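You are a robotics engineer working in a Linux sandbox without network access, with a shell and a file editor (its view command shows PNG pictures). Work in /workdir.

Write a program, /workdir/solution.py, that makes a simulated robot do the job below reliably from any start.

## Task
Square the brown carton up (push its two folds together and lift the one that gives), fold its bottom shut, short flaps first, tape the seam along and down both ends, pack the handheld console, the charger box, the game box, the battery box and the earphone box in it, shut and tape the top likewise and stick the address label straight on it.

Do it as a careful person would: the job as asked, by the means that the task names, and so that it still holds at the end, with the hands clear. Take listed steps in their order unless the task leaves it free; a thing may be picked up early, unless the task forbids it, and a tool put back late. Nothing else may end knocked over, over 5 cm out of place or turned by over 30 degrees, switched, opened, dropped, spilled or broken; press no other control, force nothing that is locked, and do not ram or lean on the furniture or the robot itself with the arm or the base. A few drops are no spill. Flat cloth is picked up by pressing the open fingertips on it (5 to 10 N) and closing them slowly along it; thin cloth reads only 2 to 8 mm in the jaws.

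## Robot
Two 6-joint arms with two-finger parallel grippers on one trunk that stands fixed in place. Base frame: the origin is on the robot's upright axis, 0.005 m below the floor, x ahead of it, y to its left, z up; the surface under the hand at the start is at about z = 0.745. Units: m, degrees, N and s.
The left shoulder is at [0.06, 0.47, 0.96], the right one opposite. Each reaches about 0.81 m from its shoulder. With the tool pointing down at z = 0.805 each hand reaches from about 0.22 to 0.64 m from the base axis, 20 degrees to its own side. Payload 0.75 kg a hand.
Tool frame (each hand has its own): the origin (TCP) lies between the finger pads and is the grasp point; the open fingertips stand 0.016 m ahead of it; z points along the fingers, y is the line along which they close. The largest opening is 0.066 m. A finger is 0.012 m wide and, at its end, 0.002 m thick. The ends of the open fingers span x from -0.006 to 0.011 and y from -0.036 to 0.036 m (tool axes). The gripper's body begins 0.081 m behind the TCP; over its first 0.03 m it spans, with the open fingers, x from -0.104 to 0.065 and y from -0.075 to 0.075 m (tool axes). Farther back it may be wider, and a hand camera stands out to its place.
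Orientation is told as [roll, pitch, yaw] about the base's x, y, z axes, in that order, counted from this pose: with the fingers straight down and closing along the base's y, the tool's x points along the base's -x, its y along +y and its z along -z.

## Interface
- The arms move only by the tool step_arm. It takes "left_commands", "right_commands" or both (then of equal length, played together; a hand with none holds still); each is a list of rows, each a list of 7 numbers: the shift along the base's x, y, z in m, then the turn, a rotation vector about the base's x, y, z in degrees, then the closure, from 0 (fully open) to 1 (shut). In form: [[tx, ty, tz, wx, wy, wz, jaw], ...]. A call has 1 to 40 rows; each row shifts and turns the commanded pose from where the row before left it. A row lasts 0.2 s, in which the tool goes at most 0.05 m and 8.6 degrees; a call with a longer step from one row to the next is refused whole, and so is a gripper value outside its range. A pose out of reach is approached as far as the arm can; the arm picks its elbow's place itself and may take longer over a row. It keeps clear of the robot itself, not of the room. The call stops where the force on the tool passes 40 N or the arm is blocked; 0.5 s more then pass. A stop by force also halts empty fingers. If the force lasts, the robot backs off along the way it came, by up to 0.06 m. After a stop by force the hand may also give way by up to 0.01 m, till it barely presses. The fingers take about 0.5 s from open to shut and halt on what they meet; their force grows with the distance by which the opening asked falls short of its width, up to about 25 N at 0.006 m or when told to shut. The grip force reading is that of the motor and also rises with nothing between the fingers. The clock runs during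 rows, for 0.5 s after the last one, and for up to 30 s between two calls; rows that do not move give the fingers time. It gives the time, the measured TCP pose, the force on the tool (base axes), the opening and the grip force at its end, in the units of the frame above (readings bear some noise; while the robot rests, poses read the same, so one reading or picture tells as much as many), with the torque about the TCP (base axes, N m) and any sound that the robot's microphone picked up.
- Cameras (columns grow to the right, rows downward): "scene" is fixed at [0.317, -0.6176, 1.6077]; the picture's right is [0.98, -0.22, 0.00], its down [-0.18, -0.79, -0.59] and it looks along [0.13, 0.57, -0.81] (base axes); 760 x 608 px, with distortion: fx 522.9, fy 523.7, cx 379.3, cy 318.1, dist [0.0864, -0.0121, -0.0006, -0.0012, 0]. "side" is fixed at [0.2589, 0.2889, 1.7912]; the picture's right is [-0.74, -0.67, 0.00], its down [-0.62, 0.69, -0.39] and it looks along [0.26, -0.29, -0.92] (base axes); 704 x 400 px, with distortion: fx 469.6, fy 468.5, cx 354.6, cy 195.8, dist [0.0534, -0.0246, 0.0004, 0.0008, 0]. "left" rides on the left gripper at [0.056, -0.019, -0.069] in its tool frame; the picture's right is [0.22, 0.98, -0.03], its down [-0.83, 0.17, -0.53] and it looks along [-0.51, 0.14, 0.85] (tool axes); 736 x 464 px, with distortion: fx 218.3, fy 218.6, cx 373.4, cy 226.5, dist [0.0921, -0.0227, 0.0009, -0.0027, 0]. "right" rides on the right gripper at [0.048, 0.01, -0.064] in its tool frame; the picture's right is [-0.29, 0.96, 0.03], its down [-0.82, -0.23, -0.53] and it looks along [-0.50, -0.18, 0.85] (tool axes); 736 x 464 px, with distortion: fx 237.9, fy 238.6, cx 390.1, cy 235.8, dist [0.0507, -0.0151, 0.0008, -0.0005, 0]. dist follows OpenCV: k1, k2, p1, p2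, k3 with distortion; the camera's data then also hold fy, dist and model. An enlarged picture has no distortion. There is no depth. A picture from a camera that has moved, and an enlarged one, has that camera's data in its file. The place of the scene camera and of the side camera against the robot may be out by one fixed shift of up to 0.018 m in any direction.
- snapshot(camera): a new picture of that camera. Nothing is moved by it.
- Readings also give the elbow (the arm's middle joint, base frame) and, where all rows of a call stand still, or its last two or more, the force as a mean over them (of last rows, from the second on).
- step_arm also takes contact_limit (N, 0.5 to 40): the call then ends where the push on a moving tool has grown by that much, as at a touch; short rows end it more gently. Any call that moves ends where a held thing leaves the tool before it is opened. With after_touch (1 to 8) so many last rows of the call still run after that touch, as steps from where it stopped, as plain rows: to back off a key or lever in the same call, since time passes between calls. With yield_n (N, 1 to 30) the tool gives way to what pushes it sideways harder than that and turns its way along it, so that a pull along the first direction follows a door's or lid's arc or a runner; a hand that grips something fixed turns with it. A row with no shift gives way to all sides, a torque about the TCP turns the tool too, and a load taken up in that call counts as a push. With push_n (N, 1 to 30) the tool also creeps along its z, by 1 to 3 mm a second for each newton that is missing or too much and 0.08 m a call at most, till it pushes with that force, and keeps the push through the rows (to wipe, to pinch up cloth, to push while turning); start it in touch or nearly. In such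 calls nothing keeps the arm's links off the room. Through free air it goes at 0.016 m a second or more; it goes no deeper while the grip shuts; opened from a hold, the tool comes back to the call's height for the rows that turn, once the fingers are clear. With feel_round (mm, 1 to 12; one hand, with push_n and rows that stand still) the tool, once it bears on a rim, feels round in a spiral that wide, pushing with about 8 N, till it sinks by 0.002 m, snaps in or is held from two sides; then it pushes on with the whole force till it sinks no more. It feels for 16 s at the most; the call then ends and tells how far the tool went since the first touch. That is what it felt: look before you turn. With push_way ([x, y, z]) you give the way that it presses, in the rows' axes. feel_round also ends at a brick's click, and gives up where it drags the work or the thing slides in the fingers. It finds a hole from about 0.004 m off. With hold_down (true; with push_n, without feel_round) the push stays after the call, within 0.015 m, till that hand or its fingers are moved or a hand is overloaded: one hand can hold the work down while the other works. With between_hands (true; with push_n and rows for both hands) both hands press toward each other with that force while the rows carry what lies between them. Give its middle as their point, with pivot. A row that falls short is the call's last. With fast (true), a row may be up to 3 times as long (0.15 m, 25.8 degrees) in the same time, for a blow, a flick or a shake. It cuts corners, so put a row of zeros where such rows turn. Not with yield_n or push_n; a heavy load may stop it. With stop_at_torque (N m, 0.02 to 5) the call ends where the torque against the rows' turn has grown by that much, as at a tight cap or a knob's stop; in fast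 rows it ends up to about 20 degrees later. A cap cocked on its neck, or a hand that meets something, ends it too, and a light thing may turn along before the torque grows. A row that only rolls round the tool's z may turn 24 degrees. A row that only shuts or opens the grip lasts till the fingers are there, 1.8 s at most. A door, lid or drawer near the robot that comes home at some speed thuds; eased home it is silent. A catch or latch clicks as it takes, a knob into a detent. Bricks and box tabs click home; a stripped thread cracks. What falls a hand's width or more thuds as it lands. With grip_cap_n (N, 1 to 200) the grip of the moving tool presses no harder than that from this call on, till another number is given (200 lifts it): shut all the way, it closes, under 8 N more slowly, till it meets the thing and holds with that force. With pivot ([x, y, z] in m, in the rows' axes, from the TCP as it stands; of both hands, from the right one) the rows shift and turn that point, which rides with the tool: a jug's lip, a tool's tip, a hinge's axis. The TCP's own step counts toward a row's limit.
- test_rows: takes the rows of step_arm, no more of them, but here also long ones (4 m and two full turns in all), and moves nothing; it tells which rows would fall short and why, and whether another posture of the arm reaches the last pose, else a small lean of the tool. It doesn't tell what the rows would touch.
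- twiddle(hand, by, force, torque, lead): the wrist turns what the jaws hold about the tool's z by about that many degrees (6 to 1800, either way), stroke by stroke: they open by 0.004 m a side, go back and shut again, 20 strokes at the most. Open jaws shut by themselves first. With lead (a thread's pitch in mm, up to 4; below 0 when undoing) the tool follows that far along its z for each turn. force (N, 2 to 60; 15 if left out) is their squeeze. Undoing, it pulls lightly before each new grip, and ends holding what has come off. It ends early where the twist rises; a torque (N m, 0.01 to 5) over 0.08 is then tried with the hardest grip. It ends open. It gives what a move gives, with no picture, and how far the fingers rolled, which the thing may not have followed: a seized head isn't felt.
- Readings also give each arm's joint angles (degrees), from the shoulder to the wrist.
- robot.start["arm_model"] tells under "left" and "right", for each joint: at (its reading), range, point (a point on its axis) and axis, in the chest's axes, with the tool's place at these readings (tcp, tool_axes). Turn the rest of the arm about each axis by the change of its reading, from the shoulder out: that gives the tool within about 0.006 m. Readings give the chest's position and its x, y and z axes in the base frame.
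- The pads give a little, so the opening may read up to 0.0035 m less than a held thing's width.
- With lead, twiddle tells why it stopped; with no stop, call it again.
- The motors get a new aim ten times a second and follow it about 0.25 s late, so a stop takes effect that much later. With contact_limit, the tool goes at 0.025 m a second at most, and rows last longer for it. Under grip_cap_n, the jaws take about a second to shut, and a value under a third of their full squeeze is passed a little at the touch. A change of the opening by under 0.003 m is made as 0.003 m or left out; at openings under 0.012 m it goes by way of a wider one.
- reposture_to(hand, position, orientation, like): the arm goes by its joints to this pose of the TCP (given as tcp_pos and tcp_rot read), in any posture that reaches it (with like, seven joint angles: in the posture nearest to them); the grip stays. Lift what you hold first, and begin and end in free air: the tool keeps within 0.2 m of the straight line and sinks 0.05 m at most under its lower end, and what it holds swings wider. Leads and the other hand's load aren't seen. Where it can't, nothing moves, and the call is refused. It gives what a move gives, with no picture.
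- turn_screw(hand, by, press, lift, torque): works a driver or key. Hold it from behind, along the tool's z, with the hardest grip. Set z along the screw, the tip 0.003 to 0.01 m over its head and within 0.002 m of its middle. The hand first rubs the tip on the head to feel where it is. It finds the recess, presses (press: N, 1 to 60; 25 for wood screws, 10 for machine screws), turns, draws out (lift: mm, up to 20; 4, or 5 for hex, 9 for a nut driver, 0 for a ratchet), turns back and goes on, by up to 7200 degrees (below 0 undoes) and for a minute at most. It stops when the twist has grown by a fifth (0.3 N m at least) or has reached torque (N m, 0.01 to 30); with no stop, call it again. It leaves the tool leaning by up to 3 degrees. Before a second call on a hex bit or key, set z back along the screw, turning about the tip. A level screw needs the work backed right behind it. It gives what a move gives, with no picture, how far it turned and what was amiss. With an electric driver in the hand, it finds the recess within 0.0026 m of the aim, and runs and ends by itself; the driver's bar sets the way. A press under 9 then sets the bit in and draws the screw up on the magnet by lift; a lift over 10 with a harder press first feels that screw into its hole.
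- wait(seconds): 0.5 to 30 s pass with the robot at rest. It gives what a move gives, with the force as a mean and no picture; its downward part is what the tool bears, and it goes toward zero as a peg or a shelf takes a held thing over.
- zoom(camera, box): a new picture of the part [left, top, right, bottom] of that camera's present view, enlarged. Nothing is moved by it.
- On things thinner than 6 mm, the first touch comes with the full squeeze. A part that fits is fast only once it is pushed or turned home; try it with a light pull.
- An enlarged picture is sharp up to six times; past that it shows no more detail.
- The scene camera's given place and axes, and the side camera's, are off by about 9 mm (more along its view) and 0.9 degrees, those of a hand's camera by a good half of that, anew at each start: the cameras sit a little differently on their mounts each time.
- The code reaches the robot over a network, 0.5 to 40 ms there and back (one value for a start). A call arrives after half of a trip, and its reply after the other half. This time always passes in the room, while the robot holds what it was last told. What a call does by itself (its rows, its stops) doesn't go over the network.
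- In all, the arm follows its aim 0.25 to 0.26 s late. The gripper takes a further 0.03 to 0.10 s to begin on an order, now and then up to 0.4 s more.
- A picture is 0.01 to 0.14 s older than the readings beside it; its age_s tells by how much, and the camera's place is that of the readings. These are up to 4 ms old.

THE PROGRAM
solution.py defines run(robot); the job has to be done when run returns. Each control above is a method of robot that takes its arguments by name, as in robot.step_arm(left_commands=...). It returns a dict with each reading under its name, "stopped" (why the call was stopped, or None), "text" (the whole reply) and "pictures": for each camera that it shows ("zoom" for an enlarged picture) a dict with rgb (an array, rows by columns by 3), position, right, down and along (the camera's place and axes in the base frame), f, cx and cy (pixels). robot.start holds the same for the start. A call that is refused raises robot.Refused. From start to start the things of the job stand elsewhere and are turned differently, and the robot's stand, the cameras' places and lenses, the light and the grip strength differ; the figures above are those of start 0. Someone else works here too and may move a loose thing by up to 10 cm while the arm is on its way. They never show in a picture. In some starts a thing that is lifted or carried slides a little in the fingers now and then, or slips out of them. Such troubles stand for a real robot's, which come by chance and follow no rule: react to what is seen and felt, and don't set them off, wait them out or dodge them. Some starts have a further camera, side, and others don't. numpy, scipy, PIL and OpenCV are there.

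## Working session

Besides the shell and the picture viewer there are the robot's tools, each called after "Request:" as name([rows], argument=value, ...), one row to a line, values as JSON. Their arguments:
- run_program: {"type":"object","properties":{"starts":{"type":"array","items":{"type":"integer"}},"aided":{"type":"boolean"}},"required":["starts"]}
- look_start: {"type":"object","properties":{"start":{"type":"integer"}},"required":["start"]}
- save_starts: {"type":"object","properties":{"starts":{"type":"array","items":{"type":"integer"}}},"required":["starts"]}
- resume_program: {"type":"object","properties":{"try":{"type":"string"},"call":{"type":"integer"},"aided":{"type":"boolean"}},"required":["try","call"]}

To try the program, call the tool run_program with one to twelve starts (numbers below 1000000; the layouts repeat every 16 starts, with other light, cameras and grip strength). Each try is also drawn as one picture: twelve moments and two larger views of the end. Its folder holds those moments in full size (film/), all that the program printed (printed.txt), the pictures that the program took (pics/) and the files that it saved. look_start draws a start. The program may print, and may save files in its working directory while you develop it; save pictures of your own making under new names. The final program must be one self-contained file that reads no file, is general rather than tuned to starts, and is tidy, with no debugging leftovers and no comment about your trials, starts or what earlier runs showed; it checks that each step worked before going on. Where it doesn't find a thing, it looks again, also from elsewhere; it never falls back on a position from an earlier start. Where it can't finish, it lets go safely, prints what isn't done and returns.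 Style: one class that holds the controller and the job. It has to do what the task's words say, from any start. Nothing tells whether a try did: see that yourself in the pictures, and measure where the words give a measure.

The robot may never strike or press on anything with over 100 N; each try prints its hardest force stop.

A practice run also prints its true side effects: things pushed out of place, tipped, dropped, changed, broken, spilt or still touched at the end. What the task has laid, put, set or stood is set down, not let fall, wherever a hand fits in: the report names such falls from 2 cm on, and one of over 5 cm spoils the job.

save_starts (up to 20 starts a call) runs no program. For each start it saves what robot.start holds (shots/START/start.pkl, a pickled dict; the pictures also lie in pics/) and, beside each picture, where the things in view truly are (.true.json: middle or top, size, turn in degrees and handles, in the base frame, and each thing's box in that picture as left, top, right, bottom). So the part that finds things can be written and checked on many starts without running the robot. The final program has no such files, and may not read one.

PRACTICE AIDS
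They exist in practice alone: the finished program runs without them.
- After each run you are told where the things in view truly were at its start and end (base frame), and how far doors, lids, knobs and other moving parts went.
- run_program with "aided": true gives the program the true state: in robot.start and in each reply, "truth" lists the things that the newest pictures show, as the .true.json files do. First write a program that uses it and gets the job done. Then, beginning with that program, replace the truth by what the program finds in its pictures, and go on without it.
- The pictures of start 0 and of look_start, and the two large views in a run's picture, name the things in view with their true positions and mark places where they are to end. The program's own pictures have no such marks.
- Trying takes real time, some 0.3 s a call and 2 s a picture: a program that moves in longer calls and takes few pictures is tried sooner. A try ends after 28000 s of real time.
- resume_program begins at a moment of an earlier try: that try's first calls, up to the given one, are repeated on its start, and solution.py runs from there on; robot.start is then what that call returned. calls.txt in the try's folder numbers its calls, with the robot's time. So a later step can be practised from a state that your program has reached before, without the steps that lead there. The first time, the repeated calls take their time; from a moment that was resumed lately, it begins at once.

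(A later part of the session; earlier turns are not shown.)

View /workdir/tmp/m.png

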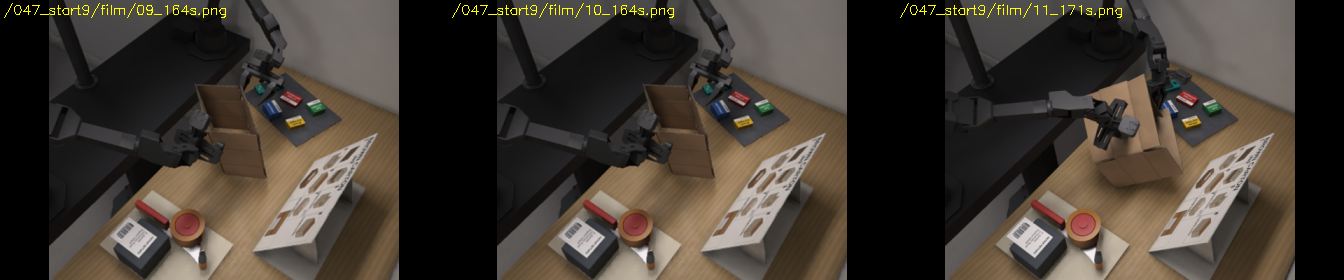

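```bash
cd /workdir && ls && wc -l src/*.py dev/*.py tools/*
```

```text
dev
pics
runs
shots
solution.py
src
start0
tmp
tools
   211 src/a_head.py
   225 src/b_core.py
    29 src/c_see.py
   242 src/d_job.py
    25 dev/e1.py
    10 dev/e10.py
    15 dev/e11.py
    12 dev/e12.py
    13 dev/e13.py
    10 dev/e14.py
    18 dev/e15.py
    15 dev/e16.py
    16 dev/e17.py
    10 dev/e18.py
    22 dev/e19.py
    20 dev/e2.py
    12 dev/e20.py
    10 dev/e21.py
    24 dev/e22.py
    10 dev/e23.py
    23 dev/e24.py
    16 dev/e25.py
    16 dev/e26.py
    24 dev/e3.py
    14 dev/e4.py
    16 dev/e5.py
     7 dev/e6.py
     8 dev/e7.py
    12 dev/e8.py
    11 dev/e9.py
   128 dev/harness.py
    25 dev/kin.py
    60 dev/lib0.py
   179 dev/lib1.py
    26 tools/ba.py
    48 tools/base.py
     3 tools/build.sh
    26 tools/dry.py
    41 tools/dry2.py
    10 tools/fit.py
     4 tools/last.sh
     2 tools/log.sh
    15 tools/mont.py
    56 tools/sfm.py
    15 tools/sub.py
  1734 total
```

```bash
cd /workdir && cat src/a_head.py src/b_core.py
```

```text
"""Erects, packs, tapes and labels a carton with two soft-jointed arms.

Places are in the base frame (m) and angles in degrees. A hand's place is the
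point midway between its fingertips.
"""
from collections import namedtuple

import cv2
import numpy as np
from scipy import sparse
from scipy.sparse.csgraph import connected_components
from scipy.spatial.transform import Rotation

X, Y, Z = np.eye(3)
HANDS = ("left", "right")
SIDE = {"left": 1, "right": -1}

# The arms: links, joint ranges, and how the soft joints trail their command.
SHOULDER = {hand: np.array([0.06, 0.47 * SIDE[hand], 0.96]) for hand in HANDS}
UPPER_ARM, FOREARM, HAND, TIP = np.array([0.0595, 0, 0.3]), 0.3, 0.2157, 0.016
MIRROR = {"left": np.array([-1, 1, 1, -1, 1, -1]), "right": np.ones(6)}
LOWEST = np.array([-170, -100, 22, -172, 10, -173])
HIGHEST = np.array([170, 68, 172, 172, 123, 173])
GIVE = np.array([0.35, 0.216, 0.25, 0.65, 0.4, 3.0])  # degrees per N m
SAG = np.array([0, 0.21, 0.11, 0.48, 0.25, 0])  # degrees per N m of the arm's own weight
STICTION = np.array([0.15, 0.6, 0.42, 0.16, 0.22, 0.2])  # degrees
DRAG = np.array([0.15, 0.8, 1.05, 0.04, 0.17, 0.01])  # N m of friction in the force reading
DOWN = np.diag([-1.0, 1, -1])

# Postures (right arm; mirrored for the left) from which the hand cameras see the leaflet and the table.
SURVEY = [(75, -10, 110, -45, 65, 40), (60, 5, 135, -115, 40, 105), (80, 10, 135, -80, 85, 20), (40, 20, 100, -80, 40, -40),
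          (80, -5, 120, -85, 60, -130), (0, -25, 140, 45, 25, -150), (-15, 0, 110, 70, 60, -110), (-10, 15, 60, 30, 95, -125),
          (20, 25, 95, 95, 30, -60), (-15, -30, 130, 65, 95, -5), (20, 20, 80, 70, 45, 75), (-5, -25, 135, 105, 45, 125)]

# The carton: its walls and flaps, and the spots (x, y, heading of the seam) where both hands reach it.
LONG, SHORT, DEEP, FLAP = 0.224, 0.153, 0.101, 0.075
LYING, ABREAST, ASLANT = (0.468, 0.065, -90), (0.425, 0.055, -90), (0.42, -0.015, -39)

# The tape gun in its own axes: toward the roller, toward the roll's side, and up as it lies.
ROLLER, ROLL, GRIP = np.array([0.1415, -0.0505, 0]), np.array([0.037, 0.009, 0]), np.array([-0.036, -0.017, -0.014])
GUN_WEIGHT, GUN_GIVE = 4.5, 7.5  # N; degrees per N m in the fingers

Aim = namedtuple("Aim", "place axes jaw push", defaults=(None,) * 4)
Arm = namedtuple("Arm", "place axes elbow wrist points hinges")
View = namedtuple("View", "camera place axes focal centre lens rgb")


def unit(v):
    return np.asarray(v, float) / np.linalg.norm(v, axis=-1, keepdims=True)


def lean(a, b, degrees):
    """The direction a, leaned toward the perpendicular direction b."""
    angle = np.radians(degrees)[..., None]
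    return np.cos(angle) * a + np.sin(angle) * b


def turn(vector):
    """The matrix of a rotation vector in degrees."""
    return Rotation.from_rotvec(np.radians(vector)).as_matrix()


def turn_of(matrix):
    return np.degrees(Rotation.from_matrix(matrix).as_rotvec())


def heading(v):
    return np.degrees(np.arctan2(v[1], v[0]))


def wrap(degrees, period=360):
    return (degrees + period / 2) % period - period / 2


def tool(along, closing):
    """Tool axes with the fingers along one direction and closing along another."""
    z = unit(along)
    y = unit(closing - z * np.dot(closing, z))
    return np.column_stack([np.cross(y, z), y, z])


def level(yaw):
    """The level directions along a heading and to the left of it."""
    return lean(X, Y, yaw), lean(Y, -X, yaw)


def facing(way, tilt, roll=0):
    """Tool axes that point down and, by the tilt, along a level way, with the fingers spread across it."""
    return turn(roll * way) @ tool(lean(-Z, way, tilt), np.cross(Z, way))


def forward(hand, q):
    """The arm at joint angles q, with a point on each joint's axis and that axis."""
    base, upper, fore, roll, pitch, spin = turn(np.array([Z, Y, Y, Z, Y, Z]) * np.asarray(q)[:, None])
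    upper = base @ upper
    fore = upper @ fore
    roll = fore @ roll
    axes = roll @ pitch @ spin
    elbow = SHOULDER[hand] + upper @ UPPER_ARM
    wrist = elbow + FOREARM * fore[:, 2]
    return Arm(wrist + HAND * axes[:, 2], axes, elbow, wrist,
               np.array([SHOULDER[hand], SHOULDER[hand], elbow, wrist, wrist, wrist]),
               np.array([Z, upper[:, 1], upper[:, 1], fore[:, 2], roll[:, 1], axes[:, 2]]))


def inverse(hand, place, axes):
    """Joint angles for a pose; out of reach, those of the stretched arm."""
    wrist = place - HAND * axes[:, 2] - SHOULDER[hand]
    upper, crank = np.linalg.norm(UPPER_ARM), np.arctan2(UPPER_ARM[0], UPPER_ARM[2])
    bend = np.arccos(np.clip((wrist @ wrist - upper ** 2 - FOREARM ** 2) / (2 * upper * FOREARM), -1, 1))
    lift = np.arctan2(np.hypot(*wrist[:2]), wrist[2]) - np.arctan2(FOREARM * np.sin(bend), upper + FOREARM * np.cos(bend))
    m = (turn(Z * heading(wrist)) @ turn(Y * np.degrees(lift + bend))).T @ axes
    return np.degrees([np.arctan2(wrist[1], wrist[0]), lift - crank, bend + crank, np.arctan2(m[1, 2], m[0, 2]),
                       np.arccos(np.clip(m[2, 2], -1, 1)), np.arctan2(m[2, 1], -m[2, 0])])


def leeway(q):
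    """Degrees by which a posture keeps off the joints' ends and the singular postures."""
    return min(np.min(q - LOWEST), np.min(HIGHEST - q))


def jacobian(arm):
    """Joint torques for a unit force (first three columns) and torque at the fingertips."""
    return np.hstack([np.cross(arm.hinges, arm.place - arm.points), arm.hinges])


def own_weight(arm):
    """Joint torques of the arm's own weight."""
    masses = ((arm.elbow, 8, 2), (arm.wrist, 4, 3), (arm.wrist + 0.1 * arm.axes[:, 2], 8, 6))
    return sum(np.cross(arm.hinges, at - arm.points) @ (-weight * Z) * (np.arange(6) < joints) for at, weight, joints in masses)


def project(view, points):
    """Pixels of points; those behind or beside the camera land far outside the picture."""
    local = (points - view.place).astype(np.float32) @ view.axes.astype(np.float32)
    depth = np.maximum(local[..., 2], 1e-4)
    x, y = np.clip(local[..., 0] / depth, -9, 9), np.clip(local[..., 1] / depth, -9, 9)
    k1, k2, p1, p2 = view.lens[:4]
    r = np.minimum(x * x + y * y, 3.5)
    gain = 1 + k1 * r + k2 * r * r
    return np.stack([(x * gain + 2 * p1 * x * y + p2 * (r + 2 * x * x)) * view.focal[0] + view.centre[0],
                     (y * gain + 2 * p2 * x * y + p1 * (r + 2 * y * y)) * view.focal[1] + view.centre[1]], -1)


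def in_sight(view, points, pixels):
    height, width = view.rgb.shape[:2]
    return ((pixels[..., 0] > 3) & (pixels[..., 0] < width - 4) & (pixels[..., 1] > 3) & (pixels[..., 1] < height - 4)
            & (unit(points - view.place) @ view.axes[:, 2] > 0.5))


def resample(view, points):
    """The colours at a grid of points, and which of these are in the picture."""
    pixels = project(view, points)
    return cv2.remap(view.rgb, pixels, None, cv2.INTER_CUBIC, borderMode=cv2.BORDER_REPLICATE), in_sight(view, points, pixels)


def grid(middle, across, down, half_width, half_height, step):
    a, b = np.meshgrid(np.arange(-half_width, half_width, step), np.arange(-half_height, half_height, step))
    return middle + a[..., None] * across + b[..., None] * down


def landmarks(view, plane):
    """Features of a picture laid flat on a plane: their places on it, and their descriptors."""
    middle, across, down, half_width, half_height = plane
    points = grid(*plane, 0.001)
    flat, seen = resample(view, points)
    flat = cv2.cvtColor(flat, cv2.COLOR_RGB2GRAY)
    seen &= np.abs(unit(points - view.place) @ np.cross(across, down)) > 0.3
    sift = cv2.SIFT_create(700, 3, 0.025, enable_precise_upscale=True)
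    keys = list({key.pt: key for key in sift.detect(flat, seen.astype(np.uint8)) if key.size < 25}.values())
    for key in keys:
        key.angle = 0
    if len(keys) < 10:
        return np.zeros((0, 3)), np.zeros((0, 128))
    keys, codes = sift.compute(flat, keys)
    at = np.array([key.pt for key in keys]) * 0.001 - [half_width, half_height]
    return middle + at @ np.array([across, down]), np.sqrt(codes / np.maximum(codes.sum(1, keepdims=True), 1))


def pair_up(views, marks, flat):
    """Index pairs of the landmarks that two views share."""
    (points_a, codes_a), (points_b, codes_b) = marks
    if len(points_a) and len(points_b):
        unlike = 2 - 2 * codes_a @ codes_b.T
        unlike[(points_a ** 2).sum(1)[:, None] + (points_b ** 2).sum(1) - 2 * points_a @ points_b.T > 0.16 ** 2] = 2
        b, best = unlike.argmin(1), np.partition(unlike, 1, 1)
        a = np.flatnonzero((best[:, 0] < np.minimum(0.6 * best[:, 1], 0.2)) & (unlike.argmin(0)[b] == np.arange(len(b))))
        if len(a) >= 10:
            rays = [(points - view.place) @ view.axes for view, points in zip(views, (points_a[a], points_b[b[a]]))]
            rays = [ray[:, :2] / ray[:, 2:] for ray in rays]
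            agree = (cv2.findHomography(*rays, cv2.RANSAC, 0.005) if flat
                     else cv2.findEssentialMat(*rays, np.eye(3), cv2.RANSAC, 0.99, 0.004))[1]
            if agree is not None and agree.sum() >= 10:
                return np.column_stack([a, b[a]])[agree.ravel() > 0]
    return np.zeros((0, 2), int)


def sightings(views):
    """Landmarks seen from three views or more: each sighting's view, landmark and rough place."""
    leaflet = (np.array([0.8, 0.08, 0.87]), -Y, -unit([0.6, 0, 0.8]), 0.42, 0.28)
    table = (np.array([0.48, 0.03, 0.785]), -Y, -X, 0.62, 0.28)
    marks = [landmarks(view, plane) for plane in (leaflet, table) for view in views]
    first, n = np.cumsum([0] + [len(points) for points, _ in marks]), len(views)
    links = np.vstack([pair_up((views[a % n], views[b % n]), (marks[a], marks[b]), a < n) + first[[a, b]]
                       for a in range(2 * n) for b in range(a - a % n, a)])
    which = connected_components(sparse.coo_matrix((np.ones(len(links)), links.T), (first[-1],) * 2), False)[1]
    seen_from = np.repeat(np.arange(2 * n) % n, np.diff(first))
    count, distinct = np.bincount(which), np.bincount(np.unique(which * n + seen_from) // n)
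    keep = ((count >= 3) & (distinct >= 0.9 * count))[which]
    return seen_from[keep], np.unique(which[keep], return_inverse=True)[1], np.vstack([points for points, _ in marks])[keep]


class Job:
    """The controller of both arms, their eyes, and the steps of the job."""

    def __init__(self, robot):
        self.robot = robot
        self.now = robot.start
        self.sounds = []
        self.first = {camera: (camera, picture, self.reading(camera) if camera in HANDS else None)
                      for camera, picture in robot.start["pictures"].items()}
        self.fixed = [camera for camera in self.first if camera not in HANDS]
        self.offset = {hand: np.zeros(6) for hand in HANDS}  # true minus read joint angles
        self.mount = {camera: np.zeros(6) for camera in (*HANDS, *self.fixed)}  # true minus given seat (mm, degrees)
        self.jaw = {hand: 0.0 for hand in HANDS}
        self.load = {hand: 0.0 for hand in HANDS}
        self.goal, self.command, self.push, self.way = {}, {}, {}, {}
        for hand in HANDS:
            self.take_over(hand)

    # ------------------------------------------------------------------ arms

    def call(self, control, **arguments):
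        reply = getattr(self.robot, control)(**arguments)
        if "left_tcp_pos" in reply:
            self.now = reply
        for line in reply["text"].splitlines():
            if line.startswith("heard:"):
                self.sounds += line[6:].replace(",", " ").split()
        return reply

    def reading(self, hand):
        """The hand's place and axes as the motors tell them."""
        axes = Rotation.from_euler("xyz", self.now[hand + "_tcp_rot"], degrees=True).as_matrix() @ DOWN
        return self.now[hand + "_tcp_pos"] + TIP * axes[:, 2], axes

    def joints(self, hand):
        return inverse(hand, *self.reading(hand)) + self.offset[hand]

    def pose(self, hand):
        return forward(hand, self.joints(hand))

    def width(self, hand):
        return self.now[hand + "_width"]

    def force(self, hand):
        """The force on the hand, without its load and the joints' friction."""
        arm = self.pose(hand)
        friction = DRAG + [0, 0.085 * abs(own_weight(arm)[1]), 0, 0, 0, 0]
        phantom = np.linalg.lstsq(jacobian(arm), self.way[hand] * friction, rcond=None)[0][:3]
        return self.now[hand + "_wrist_force"] + phantom + self.load[hand] * Z

    def lead(self, hand, q):
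        """The TCP command under which the arm stands at q, given its load, push and way of motion."""
        arm = forward(hand, q)
        torque, weight = jacobian(arm)[:, :3] @ (self.push[hand] + self.load[hand] * Z), own_weight(arm)
        stiction = STICTION + [0, 0.07 * abs(weight[1] - torque[1]), 0, 0, 0, 0]
        arm = forward(hand, q - self.offset[hand] - SAG * weight + stiction * self.way[hand] + GIVE * torque)
        return arm.place - TIP * arm.axes[:, 2], arm.axes

    def take_over(self, hand):
        """Starts afresh from where the arm has come to rest under its weight."""
        self.goal[hand] = self.joints(hand)
        self.push[hand] = np.zeros(3)
        self.way[hand] = np.clip(SAG * own_weight(self.pose(hand)) / STICTION, -1, 1)
        self.command[hand] = self.lead(hand, self.goal[hand])

    def trim(self, hand, share=0.6):
        """Corrects the book-kept command by where the arm stands in free air."""
        (place, axes), (seen_place, seen_axes) = self.command[hand], self.lead(hand, self.joints(hand))
        self.command[hand] = place + share * (seen_place - place), turn(share * turn_of(seen_axes @ axes.T)) @ axes

    def play(self, paths):
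        """Runs lists of (joint angles, jaw, push), one for each hand that moves, side by side."""
        for hand, path in paths.items():
            postures = np.array([self.goal[hand]] + [step[0] for step in path])
            if min(map(leeway, postures)) < min(0, leeway(postures[0]) - 1) or np.abs(np.diff(postures, axis=0)).max() > 40:
                raise RuntimeError(f"the {hand} hand cannot get to {forward(hand, postures[-1]).place.round(2)}")
        rows = {hand: [] for hand in paths}
        for i in range(max(map(len, paths.values()))):
            steps = {}
            for hand, path in paths.items():
                q, self.jaw[hand], self.push[hand] = path[min(i, len(path) - 1)]
                self.way[hand] = np.clip(self.way[hand] + (q - self.goal[hand]) / 0.08, -1, 1)
                self.goal[hand] = q
                (old_place, old_axes), (place, axes) = self.command[hand], self.lead(hand, q)
                steps[hand], self.command[hand] = np.r_[place - old_place, turn_of(axes @ old_axes.T)], (place, axes)
            parts = 1 + int(max(max(np.linalg.norm(s[:3]) / 0.0499, np.linalg.norm(s[3:]) / 8.55) for s in steps.values()))
            for hand in paths:
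                rows[hand] += [[*(steps[hand] / parts).tolist(), float(self.jaw[hand])]] * parts
        for i in range(0, max(map(len, rows.values())), 40):
            reply = self.call("step_arm", **{hand + "_commands": rows[hand][i:i + 40] for hand in rows})
            stopped = reply["stopped"] or "".join(line for line in reply["text"].splitlines() if "out of reach" in line)
            if stopped:
                for hand in HANDS if "force" in stopped else paths:
                    self.take_over(hand)
                raise RuntimeError(f"the arms were stopped: {stopped}")

    def path(self, hand, aims, shares, wristwise=False):
        """Postures along straight lines through the aims; shares tells for each leg how far along it each one lies."""
        q, jaw, push, path = self.goal[hand], self.jaw[hand], self.push[hand], []
        for aim, leg in zip(aims, shares):
            start = forward(hand, q)
            place, axes = (old if new is None else new for old, new in zip(start[:2], aim))
            end, end_push = inverse(hand, place, axes), push if aim.push is None else aim.push * np.ones(3)
            jaw, swing = jaw if aim.jaw is None else aim.jaw, turn_of(axes @ start.axes.T)
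            for share in leg:
                at = start.place + share * (place - start.place)
                between = q + share * (end - q) if wristwise else inverse(hand, at, turn(share * swing) @ start.axes)
                for _ in range(5 * wristwise):
                    arm = forward(hand, between)
                    slope = jacobian(arm)[:3, :3]
                    between[:3] += np.degrees(np.linalg.solve(slope @ slope.T + 1e-4 * np.eye(3), slope @ (at - arm.place)))
                    between[2] = max(between[2], min(q[2], end[2], 50))
                path.append((between, jaw, push + share * (end_push - push)))
            q, push = end, end_push
        return path

    def move(self, left=None, right=None, speed=0.1, spin=30, wristwise=False):
        """Takes the hands through their aims, leg by leg together, at so many m and degrees a second at most.

        Wristwise, the wrist's joints turn evenly; otherwise the tool does."""
        aims = {hand: aim if isinstance(aim, list) else [aim] for hand, aim in zip(HANDS, (left, right)) if aim is not None}
        seconds = np.zeros(max(map(len, aims.values())))
        for hand in aims:
            ends = [(self.goal[hand], None, self.push[hand])] + self.path(hand, aims[hand], [[1]] * len(seconds))
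            for i, ((q, _, push), (end, _, end_push)) in enumerate(zip(ends, ends[1:])):
                a, b = forward(hand, q), forward(hand, end)
                swing = max(np.linalg.norm(turn_of(b.axes @ a.axes.T)), np.abs(end - q).max() * (1 if wristwise else 0.6))
                seconds[i] = max(seconds[i], np.linalg.norm(b.place - a.place) / speed, swing / spin, np.linalg.norm(end_push - push) / 20)
        shares = [np.linspace(0, 1, 2 + int(time / 0.201))[1:] for time in seconds]
        self.play({hand: self.path(hand, aims[hand], shares, wristwise) for hand in aims})

    def fly(self, left=None, right=None, speed=0.2, spin=38):
        """A move through free air, which ends at rest and corrects the command by what is read there."""
        aims = {hand: (aim if isinstance(aim, list) else [aim]) + [Aim()] for hand, aim in zip(HANDS, (left, right)) if aim is not None}
        self.move(**aims, speed=speed, spin=spin, wristwise=True)
        for hand in aims:
            self.trim(hand)

    def together(self, pairs, **pace):
        """Takes both hands through a list of (left aim, right aim)."""
        self.move(*map(list, zip(*pairs)), **pace)

    def shifted(self, hand, by, jaw=None):
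        """The aim that lies so far from the present one, without any push."""
        return Aim(forward(hand, self.goal[hand]).place + by, None, jaw, 0)

    def grip(self, hand, jaw, seconds=0.8):
        self.move(**{hand: [Aim(jaw=jaw)] * round(seconds / 0.2)})

    # ------------------------------------------------------------------ cameras

    def shoot(self, camera, at=None, half=None):
        """A picture with the pose read beside it; a fixed camera's may be enlarged round a place."""
        if at is None:
            picture = self.call("snapshot", camera=camera)["pictures"][camera]
        else:
            whole = self.view(*self.first[camera])
            size = np.array(whole.rgb.shape[1::-1])
            reach = np.minimum(whole.focal[0] * half / np.linalg.norm(at - whole.place) * size / size[1], size / 2)
            middle = np.clip(project(whole, at), reach, size - reach)
            picture = self.call("zoom", camera=camera, box=[int(edge) for edge in (*(middle - reach), *(middle + reach))])["pictures"]["zoom"]
        return camera, picture, self.reading(camera) if camera in HANDS else None

    def view(self, camera, picture, reading):
        """The picture with the camera's true place and axes."""
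        place = np.array(picture["position"])
        axes = Rotation.from_matrix(np.column_stack([picture["right"], picture["down"], picture["along"]])).as_matrix()
        shift, twist = self.mount[camera][:3] / 1000, turn(self.mount[camera][3:])
        if reading is None:
            place, axes = place + shift, twist @ axes
        else:
            arm = forward(camera, inverse(camera, *reading) + self.offset[camera])
            place, axes = arm.place + arm.axes @ ((place - reading[0]) @ reading[1] + shift), arm.axes @ twist @ reading[1].T @ axes
        return View(camera, place, axes, (float(picture["f"]), float(picture.get("fy", picture["f"]))),
                    (float(picture["cx"]), float(picture["cy"])), [float(k) for k in picture.get("dist", [0] * 4)], picture["rgb"])

    def adjust(self, shots):
        """Finds the joints' offsets and the cameras' seats under which all pictures show the same room.

        Returns for each camera how many of its sightings agree."""
        views = [self.view(*shot) for shot in shots]
        seen_from, which, rough = sightings(views)
        places, axes = (np.array(column) for column in list(zip(*views))[1:3])
        rays = np.einsum("ni,nij->nj", unit(rough - places[seen_from]), axes[seen_from])
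        noise = np.array([max(0.5 / view.focal[0], 0.0006) for view in views])[seen_from]
        guess = np.column_stack([np.bincount(which, column) for column in rough.T]) / np.bincount(which)[:, None]
        points = guess.copy()
        unknowns = [(hand, self.offset[hand], i, spread) for hand in HANDS for i, spread in enumerate((1.5, 0.3, 0.3, 3, 3, 3))]
        unknowns += [(camera, seat, i, spread * (1 if camera in HANDS else 2)) for camera, seat in self.mount.items()
                     for i, spread in enumerate((5, 5, 5, 0.4, 0.4, 0.4))]
        prior = np.array([spread ** -2.0 for *_, spread in unknowns])
        for step in range(25):
            views = [self.view(*shot) for shot in shots]
            places, axes = (np.array(column) for column in list(zip(*views))[1:3])
            if step % 8 == 0:
                effect = np.zeros((len(views), 6, len(unknowns)))
                for k, (camera, values, i, _) in enumerate(unknowns):
                    values[i] += 0.01
                    for v in (v for v, view in enumerate(views) if view.camera == camera):
                        moved = self.view(*shots[v])
                        effect[v, :, k] = np.r_[moved.place - places[v], np.radians(turn_of(moved.axes @ axes[v].T))] / 0.01
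                    values[i] -= 0.01
            seen = np.einsum("nij,nj->ni", axes[seen_from], rays)
            reach = points[which] - places[seen_from]
            miss = unit(reach) - seen
            error, tolerance = np.linalg.norm(miss, axis=1) / noise, max(1.2, 40 * 0.75 ** step)
            weight = (1 / (1 + (error / tolerance) ** 2) / noise / tolerance)[:, None, None]
            by_point = weight * (np.eye(3) - seen[:, :, None] * seen[:, None]) / np.linalg.norm(reach, axis=1)[:, None, None]
            by_view = np.concatenate([-by_point, weight * np.cross(np.eye(3), seen[:, None])], 2)
            a = np.column_stack([(by_view @ effect[seen_from]).reshape(-1, len(unknowns)), (weight[:, 0] * miss).ravel()])
            b = sparse.bsr_matrix((by_point, which, np.arange(len(which) + 1)))
            firmness = np.tile(100.0 * np.eye(3), (len(points), 1, 1))
            np.add.at(firmness, which, by_point @ by_point)
            coupling = b.T @ a
            coupling[:, -1] += 100 * (points - guess).ravel()
            follow = np.linalg.solve(firmness, coupling.reshape(len(points), 3, -1)).reshape(coupling.shape)
            normal = a.T @ a - coupling.T @ follow
            now = np.array([values[i] for _, values, i, _ in unknowns])
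            change = -np.linalg.solve(normal[:-1, :-1] + np.diag(prior), normal[:-1, -1] + prior * now)
            points -= (follow @ np.r_[change, 1]).reshape(-1, 3)
            for (_, values, i, _), by in zip(unknowns, change):
                values[i] += by
        return {camera: int(sum(views[v].camera == camera for v in seen_from[error < 2])) for camera in self.mount}
```

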